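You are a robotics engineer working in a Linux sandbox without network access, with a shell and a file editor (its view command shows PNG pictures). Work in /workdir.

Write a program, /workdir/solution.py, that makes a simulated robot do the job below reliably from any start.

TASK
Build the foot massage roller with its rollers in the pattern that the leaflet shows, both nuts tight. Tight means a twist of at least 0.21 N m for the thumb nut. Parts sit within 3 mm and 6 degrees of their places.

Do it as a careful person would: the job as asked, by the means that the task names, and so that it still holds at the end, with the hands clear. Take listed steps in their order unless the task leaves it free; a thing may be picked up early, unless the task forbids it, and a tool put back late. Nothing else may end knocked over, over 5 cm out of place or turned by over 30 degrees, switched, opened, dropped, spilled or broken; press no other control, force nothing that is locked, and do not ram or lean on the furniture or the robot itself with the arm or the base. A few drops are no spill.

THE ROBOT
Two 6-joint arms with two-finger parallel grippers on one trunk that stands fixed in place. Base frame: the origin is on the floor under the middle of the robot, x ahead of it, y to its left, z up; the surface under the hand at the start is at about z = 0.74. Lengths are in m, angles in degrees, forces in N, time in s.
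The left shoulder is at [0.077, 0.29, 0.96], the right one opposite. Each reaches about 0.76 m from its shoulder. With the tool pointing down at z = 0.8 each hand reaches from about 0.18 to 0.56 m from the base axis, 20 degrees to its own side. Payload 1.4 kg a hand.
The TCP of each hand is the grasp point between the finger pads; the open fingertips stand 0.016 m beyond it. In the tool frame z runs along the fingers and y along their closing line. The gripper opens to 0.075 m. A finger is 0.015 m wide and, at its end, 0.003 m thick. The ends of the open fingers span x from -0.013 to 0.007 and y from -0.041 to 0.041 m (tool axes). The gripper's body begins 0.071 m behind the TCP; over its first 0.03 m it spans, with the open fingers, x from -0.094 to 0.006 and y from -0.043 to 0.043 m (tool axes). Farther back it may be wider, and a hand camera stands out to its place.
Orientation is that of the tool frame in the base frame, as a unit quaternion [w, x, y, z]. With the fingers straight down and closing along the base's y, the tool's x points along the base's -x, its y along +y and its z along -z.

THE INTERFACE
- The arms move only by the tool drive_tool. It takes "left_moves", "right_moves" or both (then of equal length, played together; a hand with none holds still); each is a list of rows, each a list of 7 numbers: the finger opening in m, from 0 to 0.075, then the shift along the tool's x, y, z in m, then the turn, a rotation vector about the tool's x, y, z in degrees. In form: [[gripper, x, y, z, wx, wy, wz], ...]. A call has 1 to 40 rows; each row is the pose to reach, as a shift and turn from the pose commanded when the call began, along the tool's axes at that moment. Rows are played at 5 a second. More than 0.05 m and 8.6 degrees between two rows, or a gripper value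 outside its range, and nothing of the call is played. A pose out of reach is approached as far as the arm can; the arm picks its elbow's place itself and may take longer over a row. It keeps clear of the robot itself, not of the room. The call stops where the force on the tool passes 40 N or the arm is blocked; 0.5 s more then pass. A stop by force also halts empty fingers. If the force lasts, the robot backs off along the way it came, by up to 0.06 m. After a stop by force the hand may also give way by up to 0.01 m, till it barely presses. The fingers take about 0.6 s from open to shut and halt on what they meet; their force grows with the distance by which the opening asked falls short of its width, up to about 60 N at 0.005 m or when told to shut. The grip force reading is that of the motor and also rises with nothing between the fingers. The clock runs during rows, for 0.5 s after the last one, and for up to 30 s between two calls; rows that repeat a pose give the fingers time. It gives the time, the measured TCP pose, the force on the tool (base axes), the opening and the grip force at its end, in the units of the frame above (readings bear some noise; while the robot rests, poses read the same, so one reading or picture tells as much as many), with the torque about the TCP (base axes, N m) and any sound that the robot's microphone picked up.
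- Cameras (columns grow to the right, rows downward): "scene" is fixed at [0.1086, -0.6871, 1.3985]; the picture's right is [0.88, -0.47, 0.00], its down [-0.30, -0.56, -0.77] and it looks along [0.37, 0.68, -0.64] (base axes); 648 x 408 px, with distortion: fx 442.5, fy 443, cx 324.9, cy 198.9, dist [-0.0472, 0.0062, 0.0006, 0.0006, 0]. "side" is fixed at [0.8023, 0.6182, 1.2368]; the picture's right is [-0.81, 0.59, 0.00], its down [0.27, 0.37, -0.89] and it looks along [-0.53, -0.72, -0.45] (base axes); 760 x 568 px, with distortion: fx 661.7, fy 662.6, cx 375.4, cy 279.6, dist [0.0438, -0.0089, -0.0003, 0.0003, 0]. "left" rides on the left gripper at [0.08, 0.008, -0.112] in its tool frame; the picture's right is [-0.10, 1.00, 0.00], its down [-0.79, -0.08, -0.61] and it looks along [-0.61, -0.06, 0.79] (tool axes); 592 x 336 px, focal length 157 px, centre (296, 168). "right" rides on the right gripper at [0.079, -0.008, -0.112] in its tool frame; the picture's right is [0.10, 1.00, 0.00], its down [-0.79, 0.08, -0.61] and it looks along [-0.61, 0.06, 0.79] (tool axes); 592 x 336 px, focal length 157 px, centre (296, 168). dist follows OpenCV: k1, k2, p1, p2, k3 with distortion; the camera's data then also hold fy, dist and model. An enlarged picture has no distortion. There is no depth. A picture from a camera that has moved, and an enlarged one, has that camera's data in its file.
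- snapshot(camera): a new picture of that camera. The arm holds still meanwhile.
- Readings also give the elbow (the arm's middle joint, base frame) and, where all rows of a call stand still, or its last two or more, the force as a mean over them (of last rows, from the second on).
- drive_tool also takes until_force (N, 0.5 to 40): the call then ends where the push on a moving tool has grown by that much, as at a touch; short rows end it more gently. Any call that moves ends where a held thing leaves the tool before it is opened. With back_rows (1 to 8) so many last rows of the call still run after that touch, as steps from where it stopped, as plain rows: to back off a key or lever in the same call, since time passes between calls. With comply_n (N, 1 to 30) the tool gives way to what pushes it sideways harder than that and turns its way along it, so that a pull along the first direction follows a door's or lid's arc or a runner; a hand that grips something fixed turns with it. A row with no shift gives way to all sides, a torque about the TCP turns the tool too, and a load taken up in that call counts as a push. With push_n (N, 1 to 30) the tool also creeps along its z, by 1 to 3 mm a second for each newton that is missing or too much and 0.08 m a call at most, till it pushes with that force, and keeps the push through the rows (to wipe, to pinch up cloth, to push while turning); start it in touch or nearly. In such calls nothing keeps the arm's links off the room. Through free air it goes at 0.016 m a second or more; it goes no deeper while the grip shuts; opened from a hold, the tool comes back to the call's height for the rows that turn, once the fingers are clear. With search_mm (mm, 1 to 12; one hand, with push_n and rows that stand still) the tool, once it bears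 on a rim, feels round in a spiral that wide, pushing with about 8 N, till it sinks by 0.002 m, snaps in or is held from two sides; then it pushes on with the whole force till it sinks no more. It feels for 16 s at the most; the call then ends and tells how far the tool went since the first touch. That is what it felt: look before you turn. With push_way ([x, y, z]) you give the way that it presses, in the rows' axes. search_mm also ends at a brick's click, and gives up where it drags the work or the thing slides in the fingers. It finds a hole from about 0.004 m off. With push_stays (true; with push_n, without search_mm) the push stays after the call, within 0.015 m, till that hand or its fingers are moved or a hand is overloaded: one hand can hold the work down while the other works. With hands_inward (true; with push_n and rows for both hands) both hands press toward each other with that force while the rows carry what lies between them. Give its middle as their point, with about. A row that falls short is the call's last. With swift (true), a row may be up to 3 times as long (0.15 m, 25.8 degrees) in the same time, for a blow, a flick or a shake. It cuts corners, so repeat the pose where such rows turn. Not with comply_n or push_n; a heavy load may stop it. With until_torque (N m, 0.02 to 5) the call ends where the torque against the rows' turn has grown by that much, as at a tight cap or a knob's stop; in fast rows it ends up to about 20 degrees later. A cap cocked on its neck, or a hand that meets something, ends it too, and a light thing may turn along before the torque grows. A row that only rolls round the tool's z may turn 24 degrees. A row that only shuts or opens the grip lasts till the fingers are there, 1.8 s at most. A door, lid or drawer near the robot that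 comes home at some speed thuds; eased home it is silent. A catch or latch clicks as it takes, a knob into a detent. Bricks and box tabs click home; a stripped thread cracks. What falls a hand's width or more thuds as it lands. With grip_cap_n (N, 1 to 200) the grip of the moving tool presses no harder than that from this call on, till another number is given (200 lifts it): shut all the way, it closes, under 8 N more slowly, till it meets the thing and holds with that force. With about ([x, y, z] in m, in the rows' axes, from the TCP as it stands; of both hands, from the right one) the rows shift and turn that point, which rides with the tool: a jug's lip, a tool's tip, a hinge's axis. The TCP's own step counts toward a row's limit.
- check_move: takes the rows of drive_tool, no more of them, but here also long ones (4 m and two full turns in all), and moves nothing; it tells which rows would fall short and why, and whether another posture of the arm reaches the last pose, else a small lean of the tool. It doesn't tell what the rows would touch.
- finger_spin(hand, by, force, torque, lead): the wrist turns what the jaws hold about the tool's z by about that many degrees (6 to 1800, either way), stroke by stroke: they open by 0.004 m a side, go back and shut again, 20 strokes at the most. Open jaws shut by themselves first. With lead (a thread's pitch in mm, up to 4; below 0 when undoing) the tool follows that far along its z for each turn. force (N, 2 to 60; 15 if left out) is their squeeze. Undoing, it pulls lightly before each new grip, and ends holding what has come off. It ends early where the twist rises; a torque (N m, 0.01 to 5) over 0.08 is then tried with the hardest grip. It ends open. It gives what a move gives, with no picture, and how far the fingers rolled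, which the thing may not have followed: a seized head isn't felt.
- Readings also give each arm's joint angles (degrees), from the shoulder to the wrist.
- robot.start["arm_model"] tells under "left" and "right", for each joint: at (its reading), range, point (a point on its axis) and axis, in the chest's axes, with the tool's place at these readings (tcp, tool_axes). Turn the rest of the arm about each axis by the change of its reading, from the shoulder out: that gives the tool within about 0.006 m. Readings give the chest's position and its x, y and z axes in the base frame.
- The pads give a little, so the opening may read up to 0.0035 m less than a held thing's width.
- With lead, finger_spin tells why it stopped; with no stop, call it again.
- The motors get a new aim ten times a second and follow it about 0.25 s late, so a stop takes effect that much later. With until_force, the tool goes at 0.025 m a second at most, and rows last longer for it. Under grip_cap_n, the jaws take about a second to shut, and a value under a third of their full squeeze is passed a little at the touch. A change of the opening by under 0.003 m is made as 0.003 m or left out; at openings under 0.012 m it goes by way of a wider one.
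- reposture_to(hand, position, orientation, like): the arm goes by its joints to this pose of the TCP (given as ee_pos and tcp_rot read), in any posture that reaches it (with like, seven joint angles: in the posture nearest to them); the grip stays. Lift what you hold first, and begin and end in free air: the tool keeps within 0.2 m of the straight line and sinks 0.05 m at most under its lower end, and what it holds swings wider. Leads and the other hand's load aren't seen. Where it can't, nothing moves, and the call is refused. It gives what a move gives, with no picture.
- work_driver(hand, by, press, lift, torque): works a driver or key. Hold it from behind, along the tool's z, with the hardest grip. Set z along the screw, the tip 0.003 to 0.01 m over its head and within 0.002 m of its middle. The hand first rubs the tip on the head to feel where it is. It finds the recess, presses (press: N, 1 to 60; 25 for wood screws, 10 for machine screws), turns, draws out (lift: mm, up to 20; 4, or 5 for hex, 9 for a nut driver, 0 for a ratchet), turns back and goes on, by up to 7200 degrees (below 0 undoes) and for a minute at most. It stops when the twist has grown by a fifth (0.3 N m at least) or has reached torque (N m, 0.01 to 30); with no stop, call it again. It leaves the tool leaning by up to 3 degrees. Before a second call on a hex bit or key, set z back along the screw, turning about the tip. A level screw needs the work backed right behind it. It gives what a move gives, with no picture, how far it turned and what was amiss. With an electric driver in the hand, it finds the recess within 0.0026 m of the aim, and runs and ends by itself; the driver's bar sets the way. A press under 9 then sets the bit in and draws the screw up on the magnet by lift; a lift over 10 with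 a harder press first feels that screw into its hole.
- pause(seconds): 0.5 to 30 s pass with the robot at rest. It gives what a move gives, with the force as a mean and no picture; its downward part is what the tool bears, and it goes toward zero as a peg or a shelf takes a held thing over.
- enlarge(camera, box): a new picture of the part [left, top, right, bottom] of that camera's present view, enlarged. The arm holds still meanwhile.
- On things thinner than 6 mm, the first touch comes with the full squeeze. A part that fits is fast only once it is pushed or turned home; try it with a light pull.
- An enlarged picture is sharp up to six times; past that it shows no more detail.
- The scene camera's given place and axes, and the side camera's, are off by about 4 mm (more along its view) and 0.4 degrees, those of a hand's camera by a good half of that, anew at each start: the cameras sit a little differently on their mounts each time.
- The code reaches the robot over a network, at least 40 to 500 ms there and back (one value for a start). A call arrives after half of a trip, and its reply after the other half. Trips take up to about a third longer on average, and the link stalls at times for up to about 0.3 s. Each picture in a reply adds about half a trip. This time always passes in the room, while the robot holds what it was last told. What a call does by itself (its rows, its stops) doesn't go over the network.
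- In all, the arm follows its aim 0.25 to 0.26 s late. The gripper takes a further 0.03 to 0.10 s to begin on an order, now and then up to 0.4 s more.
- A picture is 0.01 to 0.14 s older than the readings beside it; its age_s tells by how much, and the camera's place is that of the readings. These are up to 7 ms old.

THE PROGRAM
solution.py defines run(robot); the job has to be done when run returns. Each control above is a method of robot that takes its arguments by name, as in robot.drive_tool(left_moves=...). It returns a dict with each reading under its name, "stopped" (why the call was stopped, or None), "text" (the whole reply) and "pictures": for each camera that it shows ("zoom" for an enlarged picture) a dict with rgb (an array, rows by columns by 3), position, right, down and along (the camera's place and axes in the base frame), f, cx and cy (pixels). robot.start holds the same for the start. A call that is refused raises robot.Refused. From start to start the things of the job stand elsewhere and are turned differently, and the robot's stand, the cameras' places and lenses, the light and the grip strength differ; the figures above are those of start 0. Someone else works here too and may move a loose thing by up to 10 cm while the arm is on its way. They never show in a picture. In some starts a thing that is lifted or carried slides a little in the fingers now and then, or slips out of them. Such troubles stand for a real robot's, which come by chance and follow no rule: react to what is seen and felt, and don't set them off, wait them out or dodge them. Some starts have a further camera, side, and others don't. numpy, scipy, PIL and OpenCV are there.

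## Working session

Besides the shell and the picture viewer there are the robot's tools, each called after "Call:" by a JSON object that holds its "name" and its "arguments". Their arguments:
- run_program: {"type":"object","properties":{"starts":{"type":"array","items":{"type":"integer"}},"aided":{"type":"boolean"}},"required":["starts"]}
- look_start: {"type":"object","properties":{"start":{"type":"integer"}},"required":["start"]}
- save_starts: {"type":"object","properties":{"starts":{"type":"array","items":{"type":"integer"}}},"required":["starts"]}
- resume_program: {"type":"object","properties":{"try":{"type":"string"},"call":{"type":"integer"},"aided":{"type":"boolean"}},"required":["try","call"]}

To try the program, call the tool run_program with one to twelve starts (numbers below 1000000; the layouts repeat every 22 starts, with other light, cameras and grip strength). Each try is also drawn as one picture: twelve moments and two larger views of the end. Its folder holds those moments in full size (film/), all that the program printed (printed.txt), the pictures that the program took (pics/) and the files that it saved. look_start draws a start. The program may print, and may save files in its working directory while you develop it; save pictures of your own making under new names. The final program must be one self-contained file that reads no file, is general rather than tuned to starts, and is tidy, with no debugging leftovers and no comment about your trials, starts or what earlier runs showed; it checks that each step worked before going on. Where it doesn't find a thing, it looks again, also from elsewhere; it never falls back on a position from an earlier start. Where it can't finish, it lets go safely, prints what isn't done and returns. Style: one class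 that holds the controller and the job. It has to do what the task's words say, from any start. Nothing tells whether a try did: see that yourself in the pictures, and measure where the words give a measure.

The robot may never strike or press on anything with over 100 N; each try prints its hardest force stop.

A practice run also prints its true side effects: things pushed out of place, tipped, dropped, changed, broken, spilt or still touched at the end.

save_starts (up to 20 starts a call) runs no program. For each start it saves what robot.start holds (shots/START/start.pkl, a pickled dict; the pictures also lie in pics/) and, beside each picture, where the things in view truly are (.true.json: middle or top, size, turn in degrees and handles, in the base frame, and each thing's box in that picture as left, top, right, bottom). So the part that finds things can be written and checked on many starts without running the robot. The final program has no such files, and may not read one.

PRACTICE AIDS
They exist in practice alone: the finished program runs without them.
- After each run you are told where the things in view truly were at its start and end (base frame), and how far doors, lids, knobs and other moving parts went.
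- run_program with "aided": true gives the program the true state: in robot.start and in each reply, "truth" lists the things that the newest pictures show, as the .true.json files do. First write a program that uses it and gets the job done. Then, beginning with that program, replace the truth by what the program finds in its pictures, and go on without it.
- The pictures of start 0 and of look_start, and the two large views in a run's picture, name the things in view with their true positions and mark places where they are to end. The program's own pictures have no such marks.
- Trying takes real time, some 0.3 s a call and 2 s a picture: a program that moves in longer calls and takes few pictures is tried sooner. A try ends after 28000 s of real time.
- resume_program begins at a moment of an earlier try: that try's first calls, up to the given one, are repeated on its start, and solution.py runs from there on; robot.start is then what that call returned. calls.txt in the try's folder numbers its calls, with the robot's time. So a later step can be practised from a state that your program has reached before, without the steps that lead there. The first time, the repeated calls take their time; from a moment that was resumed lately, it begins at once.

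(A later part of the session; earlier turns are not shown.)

```bash
cd /workdir; cat src/c_finding.py src/d_control.py
```

```text
# ---------------------------------------------------------------------------- finding the parts

# Log colour of each kind against the board, and in print against the paper:
# red less green, green less blue, half the brightness.
COLOURS = {"ribbed": (0.22, 0.38, 0.05), "fluted": (-0.38, 0.36, -0.2),
           "knobbly": (0.33, 0.23, -0.3), "nut": (0, 0, -0.3)}
PRINTED = {"ribbed": (0.18, 0.27, -0.37), "fluted": (-0.31, 0.26, -0.52), "knobbly": (0.2, 0.12, -0.6)}
SEEN = 0.43


def floor_at(board, places):
    """Height of the board or the table under each place."""
    slab = SHAPES["board"][0]
    local = (places - board.p) @ board.R - slab.at
    return np.where(np.all(np.abs(local[..., :2]) < slab.half[:2] + 0.002, axis=-1), BOARD_Z, TABLE_Z)


def is_upright(thing):
    return abs(thing.R[2, 2]) > 0.7


def resting(board, kind, places, R):
    """The centres of a part that rests at the places."""
    lifted = floor_at(board, places) + SHAPES[kind][0].half[2 if abs(R[2, 2]) > 0.7 else 0]
    return places * [1, 1, 0] + lifted[..., None] * Z


def likeness(views, kind, centres, turns, planes, tolerance):
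    """How well a part would match the pictures, for each turn and each of the centres."""
    total, count = np.zeros((2, len(turns), len(centres)))
    part = SHAPES[kind][0]
    for view in views:
        for pic in view.pictures:
            shown = within(pic, project(pic, (centres - view.p) @ view.R), 8)
            shown[shown] = in_sight(view.p, centres[shown], np.r_[planes, view.blockers])
            if not shown.any():
                continue
            middle = centres[shown].mean(0)
            for k, R in enumerate(turns):
                if part.rim is None:
                    points, tangent = round_outline(part, centres[shown], R[:, 2], view.p)[:2]
                else:
                    points, tangent = (each[::3] for each in flat_outline(part, middle, R, view.p)[:2])
                    points = points - middle + centres[shown, None]
                score, inside = agreement(pic, (points - view.p) @ view.R, tangent @ view.R,
                                          blur_for(pic, norm(middle - view.p), tolerance))
                total[k, shown] += score.mean(1)
                count[k, shown] += inside.mean(1)
    return total / (count + 0.3)


def showing(views, point):
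    """The views, with only those pictures that the point lies in."""
    narrowed = [Record(**{**vars(view), "cov": None, "pictures": [
        pic for pic in view.pictures if within(pic, project(pic, (point - view.p) @ view.R))]})
        for view in views]
    return [view for view in narrowed if view.pictures]


def shade(view, pic, points, planes):
    """The log colour of those of the points that the picture shows."""
    pixels = project(pic, (points - view.p) @ view.R)
    shown = within(pic, pixels) & in_sight(view.p, points, np.r_[planes, view.blockers])
    return np.log(look_up(pic.rgb, pixels[shown]).mean(0) + 10) if shown.sum() > 8 else None


def colour_of(views, thing, board, planes):
    spots = board.p + grid(0.11, 0.31, 0, step=0.02) @ board.R.T
    found = []
    for view in showing(views, thing.p):
        for pic in view.pictures:
            own, grey = (shade(view, pic, points, planes)
                         for points in (thing.p + 0.7 * surface(thing.kind) @ thing.R.T, spots))
            if own is not None and grey is not None:
                found.append(own - grey)
    return np.median(found or [np.zeros(3)], axis=0)


def nearest_colour(colour, palette):
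    """How far a colour is from the nearest in the palette, and that one's kind."""
    r, g, b = colour
    return min((norm(np.array([r - g, g - b, (r + g + b) / 6]) - known), kind) for kind, known in palette.items())


def certainty(views, thing, planes):
    """How surely a part is where it has just been fitted, up to 1."""
    return (likeness(views, thing.kind, thing.p[None], [thing.R], planes, 0.001).item() + thing.support) / 2


def pin_down(views, thing, scenery, span, swerve=8):
    """Refines a resting part's place and direction; tells how surely it is there, up to 1.

    The part may shift by the span, and turn by so many steps of 3 mm at its end.
    """
    views, planes = showing(views, thing.p), solids(scenery)
    step = 0 if thing.kind != "rail" and is_upright(thing) else 0.003 / thing.half.max()
    turns = [rot_z(a) @ thing.R for a in np.unique(step * np.arange(-swerve, swerve + 1))]
    centres = thing.p + grid(span, span, 0, step=0.002)
    scores = likeness(views, thing.kind, centres, turns, planes, 0.002)
    thing.p, thing.R = centres[scores.max(0).argmax()], turns[scores.max(1).argmax()]
    thing.cov = spread([span / 3, span / 3, 0.0001], [0.01, 0.01, math.degrees(step)])
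    fit(views, [thing], scenery, narrowing(0.002))
    thing.cov = None
    return certainty(views, thing, planes)


def candidates(views, kind, turns, places, board, scenery, step):
    """The places and turns at which a part matches better than nearby, best first."""
    planes = solids(scenery)
    places = places[distances(resting(board, "ribbed", places, np.eye(3)), planes) > 0.008]
    places = resting(board, kind, places, turns[0])
    scores = likeness(views, kind, places, turns, planes, step)
    best = scores.max(0)
    while best.max() > 0.1:
        k = best.argmax()
        yield body(kind, places[k], turns[scores[:, k].argmax()])
        best[norm(places - places[k]) < 0.02] = 0


def find_parts(views, wanted, board, scenery, middle, spans):
    """Those of the wanted kinds (one entry a part) that rest within the spans about the middle."""
    wanted, found, rated = list(wanted), [], []
    flat = [rot_z(a) for a in np.radians(range(0, 180, 10))]
    lying = [R @ rot_y(math.pi / 2) for R in flat]
    for kinds, turns, step, least in (
            (("rail",), flat, 0.014, 0.55), (ROLLERS, flat[:1], 0.006, 0.55),
            (("nut",), flat[:1], 0.006, 0.55), (ROLLERS, lying[::3], 0.004, SEEN),
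            (("axle",), lying, 0.008, SEEN), (("nut",), lying[::3], 0.006, SEEN)):
        missing = sum(kind in kinds for kind in wanted)
        beside, places = scenery + found, middle + grid(*spans, 0, step=step)
        for thing in itertools.islice(candidates(views, kinds[0], turns, places, board, beside, step),
                                      missing and missing + 14):
            if thing.kind in COLOURS:
                thing.kind = nearest_colour(colour_of(views, thing, board, solids(beside)), COLOURS)[1]
            if thing.kind in kinds:
                rated.append((pin_down(views, thing, beside, step + 0.003), thing))
        for score, thing in sorted(rated, key=lambda entry: -entry[0]):
            if score > least and thing.kind in wanted and distances(thing.p[None], solids(found))[0] > 0.009:
                wanted.remove(thing.kind)
                found.append(thing)
    return found


def find_cloth(views, board):
    """Stumps that cover what is bright yellow on the table."""
    places = board.p + grid(0.3, 0.66, 0, step=0.03)
    votes = np.zeros(len(places))
    for view in views:
        for pic in view.pictures:
            pixels = project(pic, (places - view.p) @ view.R)
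            r, g, b = np.log(look_up(cv2.blur(pic.rgb, (5, 5)), pixels) + 10.0).T
            shown = within(pic, pixels) & in_sight(view.p, places, view.blockers)
            votes += shown * np.where((g - b > 0.75) & (r > g), 1, -2)
    return [body("cloth", p + 0.01 * Z) for p in places[(votes > 0) & (floor_at(board, places) < BOARD_Z)]]


def find_leaflet(view, board):
    """The leaflet that leans behind the board, or None."""
    leaflet = body("leaflet", board.p + board.R @ [0.22, 0, -0.01], board.R @ rot_y(-math.radians(60)))
    for span, step, degrees in ((0.16, 0.012, 24), (0.016, 0.004, 4)):
        seek([view], [leaflet], [], grid(0.7 * span, span, 0, step=step),
             [rot_z(a) for a in np.radians(np.linspace(-degrees, degrees, 13))], step)
    leaflet.cov = spread(0.006, 1.5)
    fit([view], [leaflet], [], narrowing(0.005))
    leaflet.cov = None
    whole = all(showing([view], corner) for corner in around(leaflet, 0))
    return leaflet if whole and leaflet.support > 0.55 else None


def drawn_rollers(leaflet):
    """Where the leaflet's picture of the finished thing shows each roller, by layer and axle."""
    return np.array([[leaflet.p + leaflet.R @ [0.0396 + 0.0094 * layer - 0.004 * k, 0.1193 - 0.0129 * k, 0]
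                      for k in range(len(AXLE_SEATS))] for layer in range(3)])


def read_pattern(view, leaflet, scenery):
    """The kinds of roller in the leaflet, by layer and axle, or None unless all are plain to see."""
    patch = grid(0.0019, 0.0025, 0, step=0.0006) @ leaflet.R.T
    spots, planes, readings = drawn_rollers(leaflet), solids(scenery), []
    for shift in grid(0.005, 0.005, 0, step=0.0015) @ leaflet.R.T:
        paper, *shades = (shade(view, view.pictures[-1], spot + shift + patch, planes)
                          for spot in (spots[0, 0] + 0.035 * leaflet.R[:, 1], *spots.reshape(-1, 3)))
        if all(colour is not None for colour in (paper, *shades)):
            doubts, kinds = zip(*[nearest_colour(colour - paper, PRINTED) for colour in shades])
            readings.append((max(doubts), np.reshape(kinds, spots.shape[:2]).tolist()))
    return min(readings)[1] if readings and min(readings)[0] < 0.13 else None

# ---------------------------------------------------------------------------- the robot

# How far each joint trails its command for friction, and its torque per radian of lag.
FRICTION = np.radians([0.25, 0.9, 0.6, 0.55, 0.55, 0.45])
STIFFNESS = np.array([80, 80, 80, 10, 10, 10])
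AHEAD_BOX = [148, 0, 444, 168]
FINGER_BOX = [222, 120, 370, 204]
HOVER = 0.05
SLACK = 0.01
ATTEMPTS = 6
NUT_GAP = 0.044
FIRST_STROKE = 90

# Twists in N m as the wrist reads them, which includes up to 0.1 of its own friction.
RUNNING_TWIST = 0.2
ENOUGH_TWIST = 0.36
AMPLE_TWIST = 0.46
ASSEMBLY = box_corners((-0.03, 0.03), (-0.11, 0.11), (-0.02, 0.14))

# Where the left hand looks from, as x and y from the frame, and yaw; the right one mirrors it.
LOOKOUTS = ((-0.02, 0.02, -15), (-0.06, 0.1, -60), (-0.12, 0.06, 0), (-0.14, 0.2, 20),
            (-0.12, 0.33, -15), (-0.02, 0.33, 0), (0.05, 0.25, -10), (0.03, 0.1, 10))


class Setback(Exception):
    """A step did not work out."""


class RollerBuilder:
    """Drives the arms, keeps track of the kit and assembles it."""

    def __init__(self, robot):
        self.robot = robot
        self.reading = robot.start
        self.lenses = {name: picture(data) for name, data in robot.start["pictures"].items()}
        self.stands = {}
        for name in sorted(self.lenses.keys() - SIDE.keys()):
            p, R = stated_pose(robot.start["pictures"][name])
            self.stands[name] = Record(p=p, R=R, cov=spread(0.012, 0.8))
        self.arms = {hand: Record(hand=hand, command=self.joints(hand), aim=self.joints(hand),
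                                  gap=MAX_GAP, errors=np.zeros(27), cov=np.diag(ERROR_SIGMA ** 2),
                                  friction=0.8 * FRICTION, mount=None, looked_from=np.zeros(6),
                                  lead=np.zeros(6), held=None, grip=None, taken=None)
                     for hand in SIDE}
        self.furniture = [body("table", TABLE_Z * Z), body("plate", (0.04, 0, 0.821)),
                          body("mast", (-0.05, 0, 1.3))]
        self.frame = self.board = self.rack = None
        self.fixture, self.loose, self.seats = [], [], []

    # ------------------------------------------------------------------------ readings

    def read_pose(self, hand):
        w, *xyz = self.reading[hand + "_tcp_rot"]
        return np.array(self.reading[hand + "_ee_pos"]), Rotation.from_quat([*xyz, w]).as_matrix()

    def joints(self, hand):
        """The joint angles that agree best with both their own readings and the tool's."""
        side = SIDE[hand]
        joints = np.radians(np.delete(self.reading[hand + "_joint angles"], 2) - [0, 0, 90, 90, 90, 0])
        joints *= [-side, 1, 1, 1, side, side]
        slope = jacobian(hand, joints)
        doubt = slope @ slope.T + np.diag([0.01, 0.01, 0.01, 2, 2, 2])
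        return joints + slope.T @ np.linalg.solve(doubt, difference(self.read_pose(hand), forward(hand, joints)))

    def tool(self, arm):
        """Where the tool is."""
        return true_pose(arm.hand, self.joints(arm.hand), arm.errors)

    def aimed(self, arm):
        """Where the tool is meant to be."""
        return true_pose(arm.hand, arm.aim, arm.errors)

    def opening(self, arm):
        return self.reading[arm.hand + "_finger_gap"]

    def other(self, arm):
        return next(other for other in self.arms.values() if other is not arm)

    def limb(self, arm, links=True, joints=None):
        """The solids of a hand and its arm, as they stand unless joint angles are given."""
        joints = self.joints(arm.hand) if joints is None else joints
        hand = moved_planes(gripper_shape(round(self.opening(arm) * 1000))[0],
                            true_pose(arm.hand, joints, arm.errors))
        return np.r_[hand, arm_solids(arm.hand, joints, arm.errors)] if links else hand

    def everything(self, *but):
        parts = [*self.loose, *(seat.part for seat in self.seats), *(arm.held for arm in self.arms.values())]
        return [thing for thing in self.furniture + self.fixture + parts if thing and thing not in but]

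    def obstacles(self, arm, *but, others_joints=None):
        """The solids that a hand has to avoid, with a wide berth for the other arm."""
        return np.r_[solids(self.everything(arm.held, *but)),
                     self.limb(self.other(arm), joints=others_joints) - [0, 0, 0, 0.04]]

    # ------------------------------------------------------------------------ moving

    def play(self, arm, path, **options):
        """Commands one set of joint angles after another; tells if an option stopped that.

        Where a call stops or falls short, the robot takes the pose reached as its command.
        """
        path = [joints for ends in zip([arm.command, *path], path)
                for joints in joint_path(arm.hand, ends, 0.045, 8.2)]
        for first in range(0, len(path), 40):
            chunk = path[first:first + 40]
            back = invert(forward(arm.hand, arm.command))
            moves = [compose(back, forward(arm.hand, joints)) for joints in chunk]
            rows = [np.r_[arm.gap, p, np.degrees(rotvec(R))].tolist() for p, R in moves]
            try:
                self.reading = self.robot.drive_tool(**{arm.hand + "_moves": rows}, **options)
            except self.robot.Refused as refusal:
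                raise Setback(f"a move of the {arm.hand} arm was refused: {refusal}") from None
            if arm.held:
                arm.held.p, arm.held.R = compose(self.tool(arm), arm.grip)
            arm.command, stopped = chunk[-1], self.reading["stopped"]
            if stopped or "out of reach" in self.reading["text"]:
                arm.command = arm.aim = self.joints(arm.hand)
                if stopped and not options:
                    raise Setback(f"a move was {stopped}")
                return bool(stopped)
        return False

    def follow(self, arm, poses, effort=0.0, **options):
        """Takes the tool through the poses, each joint's command leading by its friction."""
        path = np.array([joints_for(arm.hand, pose, arm.errors) for pose in (*poses, poses[-1])])
        leads = [np.zeros(6)]
        for change in np.diff([self.joints(arm.hand), *path], axis=0):
            leads.append(np.clip(leads[-1] + change / 0.0015, -1, 1))
        arm.aim, arm.lead = path[-1], leads[-1]
        return self.play(arm, path + arm.friction * leads[1:] + effort, **options)

    def glide(self, arm, pose, speed=0.05, free=True):
        """Moves in a straight line. Through free air, that also teaches how far the joints trail."""
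        p, R = self.tool(arm)
        way = difference(pose, (p, R))
        shares = np.linspace(0, 1, 2 + int(max(norm(way[:3]) / (0.2 * speed), norm(way[3:]) / 0.1)))
        self.follow(arm, [(p + s * way[:3], rotation(s * way[3:]) @ R) for s in shares[1:]])
        if free:
            short = (arm.aim - self.joints(arm.hand)) * (np.abs(arm.lead) == 1)
            limit = 0.02 if len(shares) == 2 else 0.005
            arm.command = arm.command - 0.3 * np.clip(short, -limit, limit)
            arm.friction = np.clip(arm.friction + 0.1 * short * arm.lead, 0.4 * FRICTION, 1.3 * FRICTION)

    def effort(self, arm, point, force):
        """How far the joints' commands have to lead to exert a force at a point."""
        wrench = np.r_[force, np.cross(point - self.tool(arm)[0], force)]
        return jacobian(arm.hand, self.joints(arm.hand)).T @ wrench / STIFFNESS

    def relax(self, arm):
        """Makes the pose reached the command, by an upward pull that stops at the least force."""
        self.play(arm, [arm.command + self.effort(arm, self.tool(arm)[0], 5 * Z)] * 2, until_force=0.5)

    def route(self, arm, goal):
        """The lowest way to the goal that keeps the hand and its load clear of everything."""
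        planes = self.obstacles(arm)
        points = gripper_shape(round(max(self.opening(arm), arm.gap) * 1000))[1]
        if arm.held:
            points = np.r_[points, arm.grip[0] + surface(arm.held.kind) @ arm.grip[1].T]
        ends = [forward(arm.hand, joints) for joints in (arm.command, goal)]
        shape, options = patches(points), []
        for height in np.arange(min(p[2] for p, _ in ends), 1.15, 0.025):
            vias = [within_range(inverse(arm.hand, np.r_[p[:2], max(p[2], height)], R))
                    for p, R in ends]
            stations = [arm.command, *vias, goal]
            poses = [true_pose(arm.hand, joints, arm.errors)
                     for joints in [arm.command, *joint_path(arm.hand, stations, 0.015, 5)]]
            room = np.array([clearance(shape, pose, planes) for pose in poses])
            places = np.array([p[:2] for p, _ in poses])
            need = np.minimum(*[room[k] - 0.003 + 0.3 * norm(places - places[k]) for k in (0, -1)])
            options.append(((room - np.minimum(need, 0.025)).min(), stations))
            if options[-1][0] >= 0:
                break
        return joint_path(arm.hand, max(options, key=lambda option: option[0])[1])

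    def travel(self, arm, goal):
        """Moves to far joint angles; falling short with nothing in the way, it sets out anew."""
        for _ in range(3):
            self.play(arm, [*self.route(arm, goal), goal, goal])
            if np.abs(self.joints(arm.hand) - goal).max() < math.radians(4):
                return
            if norm(self.reading[arm.hand + "_wrist_force"]) > 14:
                break
            arm.command = self.joints(arm.hand)
        raise Setback(f"the {arm.hand} arm fell short of its goal")

    def stance(self, arm, p, yaw, least_tilt=0):
        """Joint angles that put the hand at a place, tilted no more than their range demands."""
        for tilt in range(least_tilt, 90, 3):
            joints = joints_for(arm.hand, (np.array(p), attitude(yaw, tilt)), arm.errors)
            if joint_room(joints) > 5 and joints[2] > math.radians(-53):
                return joints
        raise Setback(f"a place is out of the {arm.hand} hand's reach")

    def aside(self, arm):
        """The joint angles at which an idle arm is out of the way and watches the frame."""
        side = SIDE[arm.hand]
        return self.stance(arm, (0.35, np.clip(self.frame.p[1] + 0.3 * side, -0.37, 0.37), 1.0), -50 * side, 45)

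    def rest(self, arm):
        if np.abs(self.joints(arm.hand) - self.aside(arm)).max() > 0.15:
            self.travel(arm, self.aside(arm))

    # ------------------------------------------------------------------------ looking

    def enlarged(self, camera, box):
        return self.robot.enlarge(camera=camera, box=box)["pictures"]["zoom"]

    def view(self, camera, *regions, ahead=True):
        """New pictures by one camera: close-ups of the regions, and what is ahead of a hand."""
        arm = self.arms.get(camera)
        view = self.hand_view(arm, self.joints(camera)) if arm else Record(**vars(self.stands[camera]))
        boxes = [box_around(self.lenses[camera], view, points) for points in regions]
        boxes = [box for box in [AHEAD_BOX if arm and ahead else None, *boxes] if box]
        taken = [self.enlarged(camera, box) for box in boxes]
        if arm and taken:
            read = compose(stated_pose(taken[-1]), invert(arm.mount))
            view = self.hand_view(arm, inverse(camera, *read))
        view.camera, view.pictures = camera, [picture(data) for data in taken]
        view.cov = view.prior = view.cov + spread(0.00015, 0.015)
        view.blockers = self.blockers(camera)
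        return view

    def blockers(self, camera):
        return np.concatenate([self.limb(arm, hand != camera) for hand, arm in self.arms.items()])

    def hand_view(self, arm, joints):
        """Where a hand's camera is expected; a joint that has moved has lost its known play."""
        keep = np.ones(27)
        keep[PLAY] = np.exp(-np.abs(joints - arm.looked_from) / 0.01)
        arm.looked_from, arm.errors = joints, arm.errors * keep
        arm.cov = arm.cov * np.outer(keep, keep) + np.diag((1 - keep ** 2) * ERROR_SIGMA ** 2)
        pose = camera_pose(arm.hand, joints, arm.errors, arm.mount)
        slope = np.array([difference(camera_pose(arm.hand, joints, arm.errors + nudge, arm.mount), pose)
                          for nudge in 1e-5 * np.eye(27)]).T / 1e-5
        return Record(p=pose[0], R=pose[1], cov=slope @ arm.cov @ slope.T, slope=slope)

    def learn(self, view):
        """Corrects a camera's stand or arm by where a fit has put its view."""
        arm = self.arms.get(view.camera)
        if not arm:
            self.stands[view.camera] = Record(p=view.p, R=view.R, cov=view.cov)
            return
        gain = arm.cov @ view.slope.T @ np.linalg.inv(view.prior)
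        expected = camera_pose(arm.hand, arm.looked_from, arm.errors, arm.mount)
        arm.errors = arm.errors + gain @ difference((view.p, view.R), expected)
        arm.cov = arm.cov - gain @ (view.prior - view.cov) @ gain.T

    def register(self, view):
        """Fits a view to the fixture and learns from that, unless they do not match."""
        reach = 2 * math.sqrt(np.trace(view.cov[:3, :3]) + 0.1 * np.trace(view.cov[3:, 3:]))
        expected = pose_of(view)
        fit([view], self.fixture, self.everything(), narrowing(np.clip(reach, 0.0015, 0.008)))
        seen = sum(thing.seen for thing in self.fixture)
        view.trusted = sum(thing.seen * thing.support for thing in self.fixture) > 0.45 * seen + 5
        if view.trusted:
            self.learn(view)
        else:
            view.p, view.R = expected
        view.cov = None
        return view

    def find_fixture(self):
        """Finds the frame, with the board and the rack that belong to it, in the fixed cameras."""
        for cameras in 2 * [list(self.stands), *([camera] for camera in self.stands)]:
            start = np.array([0.47, 0, 0])
            self.fixture = [body("frame", start + BASE_TOP * Z), body("board", start + BOARD_Z * Z),
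                            body("rack", start + [0.08, -0.222, BOARD_Z + 0.015])]
            self.frame, self.board, self.rack = self.fixture
            region = box_corners((0.25, 0.65), (-0.3, 0.3), (BOARD_Z, STUD_TOP))
            views = [self.view(camera, region) for camera in cameras]
            seek(views, self.fixture, [], grid(0.18, 0.26, 0, step=0.012),
                 [rot_z(a) for a in np.radians(range(-15, 16, 3))], 0.012)
            if seek(views, self.fixture, [], grid(0.015, 0.015, 0, step=0.003),
                    [rot_z(a) for a in np.radians(np.arange(-3, 3.1, 0.5))], 0.005) > 0.25:
                return
        raise Setback("the base frame is not in view")

    def calibrate(self, arm):
        """Finds how the camera sits on the hand, then roughly how far the arm's readings are off."""
        data = self.enlarged(arm.hand, FINGER_BOX)
        arm.mount = p, R = compose(invert(self.read_pose(arm.hand)), stated_pose(data))
        view = Record(p=p, R=R, cov=spread(0.003, 0.25), pictures=[picture(data)], blockers=solids([]))
        tips = body("fingertips", np.zeros(3))
        seek([view], [tips], [], grid(0.006, 0.006, 0.009, step=0.001) @ R.T, [np.eye(3)], 0.001)
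        view.p, tips.p = p - tips.p, np.zeros(3)
        fit([view], [tips], [], narrowing(0.0015))
        on_hand = slice(MOUNT.start, AIM.stop)
        arm.errors[on_hand] = difference((view.p, view.R), arm.mount)
        arm.cov[on_hand, on_hand] = view.cov + spread(0.0004, 0)

        view = self.view(arm.hand)
        wrist = chain(arm.hand, arm.looked_from)[0][4]
        for span, step in ((0.15, 0.025), (0.03, 0.008)):
            turn = best_view_turn(view, self.fixture, wrist, span, step)
            view.p, view.R = wrist + turn @ (view.p - wrist), turn @ view.R
        return self.register(view)
```

```bash
cd /workdir; sed -n 335,460p src/a_geometry.py; cat src/e_job.py src/f_survey.py
```

```text
            found.append(np.c_[normals, -reach - normals @ (thing.p + thing.R @ part.at)])
    return np.array(found).reshape(-1, FACETS, 4)


def hull_planes(corners):
    planes = np.unique(ConvexHull(corners).equations.round(6), axis=0)
    return planes[np.arange(FACETS) % len(planes)]


def box_corners(*spans):
    return np.array(list(itertools.product(*spans)))


def around(thing, margin):
    """The corners of a box that holds a part."""
    corners = box_corners(*[(-half, half) for half in thing.half + margin])
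    return thing.p + (SHAPES[thing.kind][0].at + corners) @ thing.R.T


def skin(corners, step):
    """Points all over the faces of a block whose corners are ordered as box_corners does."""
    shares = box_corners(*[np.linspace(0, 1, 2 + int(norm(corners[7] - corners[7 - k]) / step))
                           for k in (4, 2, 1)])
    shares = shares[np.any(shares % 1 == 0, axis=1), None]
    return np.where(box_corners(*[(0, 1)] * 3), shares, 1 - shares).prod(2) @ corners


@lru_cache(maxsize=None)
def surface(kind):
    """Points all over a part, in its own axes."""
    part = SHAPES[kind][0]
    points = skin(box_corners(*[(-half, half) for half in part.half]), 0.007)
    core = np.clip(points, -part.half + [part.corner, part.corner, 0],
                   part.half - [part.corner, part.corner, 0])
    return core + unit(points - core) * np.minimum(norm(points - core), part.corner)[:, None]


@lru_cache(maxsize=None)
def gripper_shape(gap_mm):
    """The hand in tool axes: bounding planes of its convex pieces and points on their faces."""
    inner = gap_mm / 2000
    blocks = []
    for side, sections in itertools.product((-1, 1), zip(FINGER, FINGER[1:])):
        blocks.append(np.array([(x, side * y, z) for z, back, thick in sections
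                                for x in (back, FINGER_FRONT) for y in (inner, inner + thick)]))
    wide = max(0.046, inner + 0.022)
    blocks.append(box_corners((-0.094, 0.007), (-wide, wide), (-0.07, -0.058)))
    blocks.append(box_corners((-0.094, 0.006), (-0.046, 0.046), (-0.1, -0.07)))
    blocks.append(box_corners((-0.08, -0.01), (-0.034, 0.034), (-0.2, -0.1)))
    blocks.append(box_corners((0.07, 0.104), (-0.02, 0.02), (-0.14, -0.105)))
    return (np.array([hull_planes(corners) for corners in blocks]),
            np.concatenate([skin(corners, 0.007 if corners[:, 2].max() > -0.06 else 0.013)
                            for corners in blocks]))


def moved_planes(planes, pose):
    normals = planes[..., :3] @ pose[1].T
    return np.concatenate([normals, (planes[..., 3] - normals @ pose[0])[..., None]], axis=-1)


def arm_solids(hand, joints, errors):
    """The links from the root to the wrist, generously."""
    points = chain(hand, joints)[0] + errors[ROOT]
    cube = box_corners(*[(-0.05, 0.05)] * 3)
    ends = [points[0] - 0.08 * Z, *points[1:5]]
    return np.array([hull_planes(np.r_[a + cube, b + cube]) for a, b in zip(ends, ends[1:])])


def distances(points, planes):
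    """Distance of each point from the nearest solid; below zero inside one."""
    middle = points.mean(0)
    planes = planes[(planes @ np.r_[middle, 1]).max(1) < norm(points - middle).max() + 0.05]
    if not len(planes):
        return np.full(len(points), 0.05)
    flat = planes.transpose(1, 0, 2).reshape(-1, 4).astype(np.float32)
    height = flat[:, :3] @ points.T.astype(np.float32) + flat[:, 3:]
    return height.reshape(FACETS, len(planes), -1).max(0).min(0)


def patches(points):
    """The points in 64 groups of neighbours, with each group's middle and radius."""
    order = cKDTree(points, leafsize=4).indices
    groups = points[order[np.linspace(0, len(order) - 1, 64 * (1 + len(order) // 64)).round().astype(int)]]
    groups = np.c_[groups, np.ones(len(groups))].reshape(64, -1, 4)
    middles = groups.mean(1)
    return groups.transpose(0, 2, 1), middles.T, norm(groups - middles[:, None]).max(1)


def clearance(shape, pose, planes, enough=0.03):
    """The least distance between the solids and patches that stand at a pose."""
    groups, middles, radii = shape
    planes = planes.transpose(1, 0, 2).reshape(-1, 4) @ np.r_[np.c_[pose[1], pose[0]], [[0, 0, 0, 1]]]
    rough = (planes @ middles).reshape(FACETS, -1, len(radii)).max(0)
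    solid, group = np.nonzero(rough - radii < min(enough, (rough + radii).min()))
    near = planes.reshape(FACETS, -1, 4)[:, solid].transpose(1, 0, 2)
    return (near @ groups[group]).max(1).min(initial=enough)


def in_sight(eye, points, planes, graze=0.0012):
    """Which points can be seen from the eye past the solids."""
    clear = np.ones(len(points), bool)
    if not len(points):
        return clear
    starts = planes @ np.r_[eye, 1] + graze
    corners = box_corners(*zip(points.min(0), points.max(0)))
    beside = (starts > 0) & (starts + (planes[..., :3] @ (corners - eye).T).min(2) > 0)
    rays = (points - eye).T
    for k in np.flatnonzero((starts.max(1) > 0) & ~beside.any(1)):
        start, front = starts[k, :, None], starts[k] > 0
        behind = np.flatnonzero((start[front] + planes[k, front, :3] @ rays).max(0) < 0)
        rate = planes[k, :, :3] @ rays[:, behind]
        enter = (start[front] / -rate[front]).max(0)
        leave = (-start[~front] / np.maximum(rate[~front], 1e-9)).min(0, initial=1)
        clear[behind[enter < leave]] = False
    return clear


# ---------------------------------------------------------------------------- grasps

# How far above a part's middle the fingertips end.
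TIP_HEIGHTS = {"axle": 0.032, "rail": -0.004, "nut": -0.0035, **dict.fromkeys(ROLLERS, -0.006)}
DEPTHS = {"axle": (0.008, 0.016), "rail": (0.008,), "nut": (0.008,), **dict.fromkeys(ROLLERS, (0.008, 0.012))}


@lru_cache(maxsize=None)
def pinch(kind, spin, tilt, depth=0.008, back=0.0):

    # ------------------------------------------------------------------------ planning

    def strain(self, arm, pose):
        """How awkward a tool pose is for an arm; endless if it is out of reach."""
        joints = inverse(arm.hand, pose[0] - arm.errors[ROOT], pose[1]) - arm.errors[OFFSET]
        room = joint_room(joints)
        return 10 / (min(room, 30) - 3) + 0.5 * np.sum(joints[4:] ** 2) if room > 5 else math.inf

    def holds(self, thing, lifts, turn=0, slack=SLACK):
        """The best way to hold a part where it is, for each hand and style of grasp.

        The hand comes down through the lifts; it has to get to the second and may stop short of
        any later one, at a cost. It must be able to turn round the part by so many degrees.
        Fingers that open by less than the usual slack may brush past things.
        """
        best, gap = {}, 2 * thing.half[0] + slack
        shape = patches(gripper_shape(round(1000 * gap))[1])
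        points = thing.p + surface(thing.kind)[::5] @ thing.R.T
        for arm in self.arms.values():
            across = 3 * max(SIDE[arm.hand] * (self.frame.p - thing.p)[1], 0)
            planes = self.obstacles(arm, thing, others_joints=self.aside(self.other(arm)))
            planes[..., 3] += 0.7 * (SLACK - slack)
            options = [(max(self.strain(arm, raised(orbited(pose, thing.p, degrees), lifts[0]))
                            for degrees in {0, turn}), style, pose) for style, pose in grasps(thing)]
            for strain, style, pose in sorted(options, key=lambda option: option[0]):
                key, room = (arm.hand, style), 0.03
                for lift in lifts:
                    strain = max(strain, self.strain(arm, raised(pose, lift))) if strain < math.inf else strain
                    cost = strain + across + abs(style[0] - 25) / 50 + 100 * style[1] + 10 * style[2]
                    if cost + 0.006 / room >= (best[key].cost if key in best else math.inf):
                        break
                    room = clearance(shape, raised(pose, lift), planes, room)
                    if room < 0.002:
                        break
                    if lift == lifts[0]:
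                        eye = compose(raised(pose, lift), arm.mount)[0]
                        hidden = 1 - in_sight(eye, points, planes).mean()
                        continue
                    cost += 0.006 / room + lift / 0.025 + (4 if thing in self.loose else 1) * hidden
                    if key not in best or cost < best[key].cost:
                        best[key] = Record(arm=arm, style=style, pose=pose, lift=lift, gap=gap, cost=cost)
        return best

    # ------------------------------------------------------------------------ surveying

    def look_from(self, arm, p, yaw, least_tilt=0):
        self.rest(self.other(arm))
        self.travel(arm, self.stance(arm, p, yaw, least_tilt))

    def sweep(self):
        """Views of the whole work place, from the fixed cameras and from both hands."""
        middle, views = self.frame.p, []
        for arm in self.arms.values():
            side = SIDE[arm.hand]
            for k, (x, y, yaw) in enumerate(LOOKOUTS):
                self.look_from(arm, middle + [x, side * y, 0.2], side * yaw, 20 * (k < 2))
                views.append(self.register(self.view(arm.hand)) if arm.mount else self.calibrate(arm))
            self.rest(arm)
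        strips = [middle + box_corners((-0.22, 0.17), (y - 0.14, y + 0.14), (-0.03, 0.02))
                  for y in (-0.27, 0, 0.27)]
        fixed = [self.register(self.view(camera, *strips, middle + ASSEMBLY)) for camera in self.stands]
        return views + [view for view in fixed if view.trusted]

    def read_leaflet(self):
        """The pattern of rollers, once two looks at the leaflet agree on it."""
        patterns, foot = [], self.frame.p + [0.16, 0, 0]
        for arm, offset in itertools.product(self.arms.values(), (0.02, 0.05, 0.09, 0.14)):
            p = np.array([min(foot[0] - 0.22, 0.44), SIDE[arm.hand] * offset, 1.06])
            self.look_from(arm, p, heading(foot + 0.07 * X - p), 53)
            view = self.view(arm.hand)
            leaflet = find_leaflet(view, self.board)
            if leaflet:
                foot = leaflet.p
                view = self.view(arm.hand, drawn_rollers(leaflet).reshape(-1, 3), ahead=False)
                pattern = read_pattern(view, leaflet, self.fixture)
                if pattern and pattern in patterns:
                    self.furniture.append(leaflet)
                    return pattern
                patterns.append(pattern)
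        raise Setback("the leaflet could not be read")

    def take_stock(self, views):
        """Checks that the loose parts are where they were and searches for the others."""
        wanted = [seat.kind for seat in self.seats if not seat.part]
        known, self.loose = self.loose, []
        for thing in known:
            scenery = self.everything() + [other for other in known if other is not thing]
            if thing.kind in wanted and pin_down(views, thing, scenery, 0.001) > SEEN:
                wanted.remove(thing.kind)
                self.loose.append(thing)
        found = find_parts(views, wanted, self.board, self.everything(), self.board.p, (0.26, 0.48))
        self.loose += found
        return len(found) == len(wanted)

    def prepare(self):
        """Finds the kit and lists its seats in the order of assembly."""
        self.find_fixture()
        views = self.sweep()
        axles = [self.seat("axle", y, AXLE_FOOT, BASE_TOP) for y in AXLE_SEATS]
        rollers = [self.seat(kind, y, BASE_TOP + layer * ROLLER_LENGTH, AXLE_TOP, axle)
                   for layer, kinds in enumerate(self.read_leaflet())
                   for kind, y, axle in zip(kinds, AXLE_SEATS, axles)]
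        self.seats = [*axles, *rollers, self.seat("rail", 0, SHOULDER_Z, STUD_TOP),
                      *[self.seat("nut", y, RAIL_TOP, STUD_TOP) for y in STUD_SEATS]]
        self.furniture += find_cloth(views, self.board)
        self.loose = [body("axle", self.rack.p + self.rack.R @ [0, y, 0.047]) for y in RACK_SEATS]
        if not self.take_stock(views):
            self.take_stock(self.sweep())

    def seat(self, kind, y, floor, peak, axle=None):
        """A place on the frame: the part rests on the floor and meets its counterpart at the peak."""
        p = self.frame.p + self.frame.R @ (y * Y)
        p[2] = floor + SHAPES[kind][0].half[2]
        return place(body(kind, p, self.frame.R), peak - floor, axle)
```

```bash
cd /workdir; cat src/g_hands.py
```

```text
    # ------------------------------------------------------------------------ handling

    def miss(self, arm, pose, points):
        """How far the points, which ride with the tool, are from where this pose would put them."""
        way = difference(self.tool(arm), pose)
        return max(*norm((way[:3] + np.cross(way[3:], points - pose[0])) * [1, 1, 0.3]), 0.04 * norm(way[3:]))

    def settle(self, arm, pose, points, tolerance=0.0012):
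        """Moves to a pose and corrects till the points that ride with the tool are in place."""
        for _ in range(8):
            self.glide(arm, pose)
            if self.miss(arm, pose, points) < tolerance:
                return
            if norm(self.tool(arm)[0] - pose[0]) > 0.01:
                self.relax(arm)
                self.glide(arm, raised(pose, HOVER))
                raise Setback(f"something is in the {arm.hand} hand's way")

    def squeeze(self, arm, gap):
        arm.gap = gap
        self.play(arm, [arm.command] * 2)

    def choose(self, seat):
        """A part for the seat, how to take it and how to put it there."""
        lifts = (seat.approach, *np.arange(0, seat.entry - 0.015 if seat.axle else 0.001, 0.012)[::-1])
        puts = self.holds(seat, lifts, -FIRST_STROKE * (seat.kind == "nut"))
        for slack in (SLACK, SLACK / 2):
            options = [(take.cost + puts[key].cost + thing.tried.count(key), key, thing, take)
                       for thing in self.loose if thing.kind == seat.kind
                       for key, take in self.holds(thing, (HOVER, 0), slack=slack).items() if key in puts]
            if options:
                _, key, thing, take = min(options, key=lambda option: option[0])
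                thing.tried.append(key)
                return thing, take, puts[key]
        raise Setback(f"no {seat.kind} can be brought to its place")

    def pick(self, thing, hold):
        arm, before = hold.arm, pose_of(thing)
        self.rest(self.other(arm))
        arm.gap = hold.gap
        self.travel(arm, joints_for(arm.hand, raised(hold.pose, HOVER), arm.errors))
        view = self.register(self.view(arm.hand, around(thing, 0.02)))
        racked = thing.kind == "axle" and is_upright(thing)
        self.score = pin_down([view], thing, self.everything(thing), 0.001 if racked else 0.006, 2)
        if self.score < SEEN:
            thing.p, thing.R = before
            raise Setback(f"the {thing.kind} is no longer where it was")
        pose = compose(pose_of(thing), compose(invert(before), hold.pose))
        self.glide(arm, raised(pose, 0.7 * HOVER))
        self.settle(arm, pose, pose[0][None])
        grip = compose(invert(self.tool(arm)), pose_of(thing))
        self.squeeze(arm, 0)
        self.check_grip(arm, thing)
        arm.held, arm.grip = thing, (grip[0] * [1, 0, 1], grip[1])
        arm.taken = pose, place(thing, 2 * self.rack.half[2] * racked)
        self.loose.remove(thing)
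        self.glide(arm, raised(self.tool(arm), HOVER))

    def grips(self, arm, thing):
        return -0.005 < self.opening(arm) - 2 * thing.half[0] < 0.002

    def check_grip(self, arm, thing):
        if not self.grips(arm, thing):
            raise Setback(f"the {thing.kind} is not between the fingers")

    def inspect(self, seat):
        """Views of a seat from every camera that sees it, by which the axles' lean is measured."""
        region = seat.p * [1, 1, 0] + box_corners((-0.03, 0.03), np.array([-1, 1]) * (0.03 + seat.half[1]),
                                                  (BOARD_Z, 0.93))
        cameras = [camera for camera, stand in self.stands.items()
                   if in_sight(stand.p, region, self.blockers(camera)).sum() > 3]
        views = [self.register(self.view(camera, region, ahead=False)) for camera in (*self.arms, *cameras)]
        views = [view for view in views if view.trusted or view.camera in self.arms]
        axles = [each for each in self.seats if each.kind == "axle" and each.part]
        for axle in axles:
            axle.part.p, axle.part.R = pose_of(axle)
            axle.part.cov = spread(0.0001, [0.9, 0.9, 0], lever=0.054 * Z)
        if axles:
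            fit(views, [axle.part for axle in axles], self.everything(), narrowing(0.0025))
        return views

    def measure_grip(self, arm, views):
        """Finds how the held part sits between the fingers."""
        held, (p, R) = arm.held, self.tool(arm)
        self.check_grip(arm, held)
        seek(views, [held], self.everything(held), grid(0.01, 0.0015, 0.01, step=0.0015) @ R.T,
             [rotation(a * R[:, 1]) for a in np.radians(np.arange(-12, 13, 1.5))], 0.0015, 8)
        held.cov = spread(0.002, [2, 2, 2 * (held.kind == "rail")], held.R)
        fit(views, [held], self.everything(), narrowing(0.0018))
        arm.grip = compose(invert((p, R)), pose_of(held))

    def tool_for(self, arm, seat, lift):
        """The tool pose that brings the held part in line with its seat, so far above it."""
        turn = np.eye(3)
        for k in (1, 2) if seat.kind == "rail" else (2,):
            axis = turn @ arm.held.R[:, k]
            turn = swing(axis * np.sign(axis @ seat.R[:, k]), seat.R[:, k]) @ turn
        return compose((seat.p + lift * seat.R[:, 2], turn @ arm.held.R), invert(arm.grip))

    def height(self, arm, seat):
        return (arm.held.p - seat.p) @ seat.R[:, 2]

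    def line_up(self, arm, seat, exactly):
        """Brings the held part right over its seat, by what the cameras see of both.

        Unless it is to be done exactly, a small correction needs no further look.
        """
        lift = seat.entry + 0.004
        for _ in range(4):
            self.measure_grip(arm, self.inspect(seat))
            if seat.axle:
                p, R = pose_of(seat.axle.part)
                seat.p, seat.R = p + (seat.p - p)[2] * R[:, 2], R
            mouths = seat.p + np.array([(0, y, lift - seat.half[2])
                                        for y in (STUD_SEATS if seat.kind == "rail" else (0,))]) @ seat.R.T
            goal = self.tool_for(arm, seat, lift)
            miss = self.miss(arm, goal, mouths)
            if miss > 0.0012:
                self.settle(arm, goal, mouths)
            if miss < (0.0012 if exactly else 0.004):
                return

    def lower(self, arm, seat, lift):
        """Lowers the held part along its seat's axis; tells if it got that far.

        A blocked arm pushes aslant, so a part that catches is eased in by a plumb push.
        """
        p, R = self.tool(arm)
        self.glide(arm, (p + min(lift - self.height(arm, seat), 0) * seat.R[:, 2], R), 0.025, free=False)
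        if self.height(arm, seat) > lift + 0.0035:
            push = self.joints(arm.hand) + self.effort(arm, arm.held.p - seat.half[2] * Z, -5 * Z)
            self.play(arm, [push] * 3 + [arm.command] * 2)
        return self.height(arm, seat) < lift + 0.0035

    def feel_in(self, arm, seat):
        """Works the held part round on what it has caught on, then sets it straight again."""
        self.play(arm, [self.joints(arm.hand) + self.effort(arm, arm.held.p, -2 * Z)] * 2)
        down = -Z @ self.read_pose(arm.hand)[1]
        if not self.play(arm, [arm.command] * 2, push_n=5, push_way=down.tolist(), search_mm=3):
            self.relax(arm)
        self.measure_grip(arm, self.inspect(seat))
        self.glide(arm, self.tool_for(arm, seat, self.height(arm, seat)), free=False)

    def slide_in(self, arm, seat, lift):
        """Lowers the held part step by step; tells if it is far enough in to be let go.

        The rail, once it is on both studs, may still have to find the tips of the axles.
        """
        if all(self.lower(arm, seat, stop) for stop in [*np.arange(seat.entry - 0.009, lift, -0.025), lift]):
            return True
        self.measure_grip(arm, self.inspect(seat))
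        for _ in range(3 if seat.kind == "rail" and self.height(arm, seat) < seat.entry - 0.007 else 0):
            self.feel_in(arm, seat)
            if self.lower(arm, seat, lift):
                return True
        return self.height(arm, seat) < (seat.entry - 0.014 if seat.axle else 0.004)

    def insert(self, arm, seat, pose, lift=0.0):
        """Puts the held part, which the tool has about there at this pose, into its seat."""
        self.travel(arm, joints_for(arm.hand, raised(pose, seat.approach), arm.errors))
        for attempt in range(8):
            self.line_up(arm, seat, attempt > 0 or seat.kind == "rail")
            if self.start_thread(arm, seat) if seat.kind == "nut" else self.slide_in(arm, seat, lift):
                return self.release(arm, seat.approach - self.height(arm, seat))
            self.glide(arm, self.tool_for(arm, seat, seat.entry + 0.008), 0.025, free=False)
        raise Setback(f"the {seat.kind} does not go into its place")

    def release(self, arm, retreat):
        thing, arm.held = arm.held, None
        self.squeeze(arm, 2 * thing.half[0] + 0.008)
        self.glide(arm, raised(self.tool(arm), retreat), 0.1)

    def put_back(self, arm):
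        """Returns the held part to where it was taken from."""
        pose, home = arm.taken
        if home.entry:
            self.insert(arm, home, pose)
        else:
            self.travel(arm, joints_for(arm.hand, raised(pose, HOVER), arm.errors))
            self.glide(arm, raised(self.tool(arm), 0.001 + (home.p - arm.held.p)[2]), free=False)
            self.release(arm, HOVER)

    # ------------------------------------------------------------------------ screwing

    def start_thread(self, arm, seat):
        """Sets the held nut on its stud and gives it a first turn; tells if it took."""
        self.lower(arm, seat, seat.entry - 0.008)
        start = self.tool_for(arm, seat, self.height(arm, seat))
        self.follow(arm, [orbited(start, seat.p, -degrees) for degrees in range(6, FIRST_STROKE, 6)],
                    self.effort(arm, arm.held.p, -3 * Z), until_torque=RUNNING_TWIST)
        self.measure_grip(arm, self.inspect(seat))
        return self.height(arm, seat) < seat.entry - 0.001 and norm((arm.held.p - seat.p)[:2]) < 0.0025

    def plan_stroke(self, seat):
        """The hand that turns the nut farthest in one go, and its poses for that, clockwise."""
        shape, options = patches(gripper_shape(round(NUT_GAP * 1000))[1]), []
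        for arm, tilt in itertools.product(self.arms.values(), (20, 30, 40)):
            planes = self.obstacles(arm, seat.part, others_joints=self.aside(self.other(arm)))
            poses = [compose(raised(pose_of(seat), 0.001), pinch("nut", yaw, tilt)) for yaw in range(160, -161, -8)]
            free = [self.strain(arm, raised(pose, seat.approach)) < math.inf
                    and clearance(shape, pose, planes) > 0.003 for pose in poses]
            for is_free, run in itertools.groupby(zip(free, poses), key=lambda entry: entry[0]):
                stroke = [pose for _, pose in run]
                spare = max(len(stroke) - 22, 0) // 2
                options.append((is_free * len(stroke), arm, stroke[spare:spare + 22]))
        length, arm, stroke = max(options, key=lambda option: option[0])
        if length < 7:
            raise Setback("there is no room to turn the nut")
        return arm, stroke

    def twist(self, arm, seat, degrees):
        """Turns a resisting nut on in small steps, by so many degrees at most; tells the twist felt."""
        start, most = self.tool(arm), 0.0
        for step in range(3, degrees, 3):
            self.follow(arm, [orbited(start, seat.p, -step)])
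            most = max(most, self.reading[arm.hand + "_wrist_torque"][2])
            if most > AMPLE_TWIST:
                break
        return most

    def tighten(self, seat):
        """Runs a started nut down, stroke by stroke, till it is tight on the rail."""
        arm, stroke = self.plan_stroke(seat)
        self.rest(self.other(arm))
        arm.gap, at = NUT_GAP, len(stroke) // 2
        self.travel(arm, joints_for(arm.hand, raised(stroke[at], seat.approach), arm.errors))
        self.confirm(seat)
        self.glide(arm, raised(stroke[at], (seat.part.p - seat.p)[2]))
        for _ in range(600 // len(stroke)):
            lift = (seat.part.p - seat.p)[2]
            poses = [raised(pose, lift) for pose in stroke]
            self.follow(arm, poses[at::-1])
            self.squeeze(arm, 0)
            self.check_grip(arm, seat)
            press = self.effort(arm, seat.part.p, -3 * Z * (lift > seat.entry - 0.004))
            resisted = self.follow(arm, poses[1:], press, until_torque=RUNNING_TWIST)
            at = np.argmin([norm(difference(pose, self.tool(arm))[3:]) for pose in poses])
            felt = self.twist(arm, seat, min(8 * int(len(poses) - at), 45)) if resisted else 0
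            self.squeeze(arm, NUT_GAP)
            self.confirm(seat)
            if felt > ENOUGH_TWIST and (seat.part.p - seat.p)[2] < 0.0015:
                self.glide(arm, raised(self.tool(arm), seat.approach))
                return
        raise Setback("the nut does not run down its stud")

    # ------------------------------------------------------------------------ the job

    def look_for_part(self, seat, views):
        """Notes whether a part sits in the seat; a nut may sit anywhere on its stud."""
        seat.part, thing = None, body(seat.kind, seat.p, seat.R)
        scenery = self.everything()
        if seat.kind == "nut":
            seek(views, [thing], scenery, np.arange(0, seat.entry, 0.001)[:, None] * Z, [np.eye(3)], 0.0015)
        thing.cov = spread(0.001, [1, 1, seat.kind == "rail"])
        fit(views, [thing], scenery, narrowing(0.002))
        thing.cov = None
        self.score = certainty(views, thing, solids([]))
        self.found = thing
        off = (thing.p - seat.p) * [1, 1, seat.kind != "nut"]
        if self.score > SEEN and norm(off) < 0.0025:
            seat.part = thing

    def confirm(self, seat):
        self.look_for_part(seat, self.inspect(seat))
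        if not seat.part:
            raise Setback(f"the {seat.kind} is not seen in its place")

    def free_hands(self):
        """Puts back what a hand holds, opens the fingers and withdraws the arms."""
        for arm in sorted(self.arms.values(), key=lambda arm: self.tool(arm)[0][2]):
            if arm.held and self.grips(arm, arm.held):
                self.put_back(arm)
            arm.held = None
            if not arm.gap:
                self.squeeze(arm, self.opening(arm) + 0.012)
            self.rest(arm)

    def mount(self, seat):
        """Fills a seat; after a setback, it first surveys everything anew."""
        for attempt in range(ATTEMPTS):
            try:
                if attempt:
                    self.free_hands()
                    views = self.sweep()
                    self.look_for_part(seat, views)
                    self.take_stock(views)
                if not seat.part:
                    thing, take, put = self.choose(seat)
                    self.pick(thing, take)
                    self.insert(put.arm, seat, put.pose, put.lift)
                    self.confirm(seat)
                if seat.kind == "nut":
                    self.tighten(seat)
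                return
            except Setback as setback:
                self.report(setback)
        raise Setback(f"{ATTEMPTS} attempts with the {seat.kind} have failed")

    def report(self, setback):
        print(f"Setback: {setback}.")

    def withdraw(self):
        for _ in range(3):
            try:
                return self.free_hands()
            except Setback as setback:
                self.report(setback)
        print("The hands could not be freed and withdrawn.")

    def build(self):
        done = 0
        try:
            self.prepare()
            for seat in self.seats:
                self.mount(seat)
                done += 1
            print("The massage roller is built and both nuts are tight.")
        except Setback as setback:
            undone = ", ".join(seat.kind for seat in self.seats[done:]) or "everything"
            print(f"Giving up, as {setback}. Not fitted: {undone}.")
        self.withdraw()


def run(robot):
    RollerBuilder(robot).build()
```

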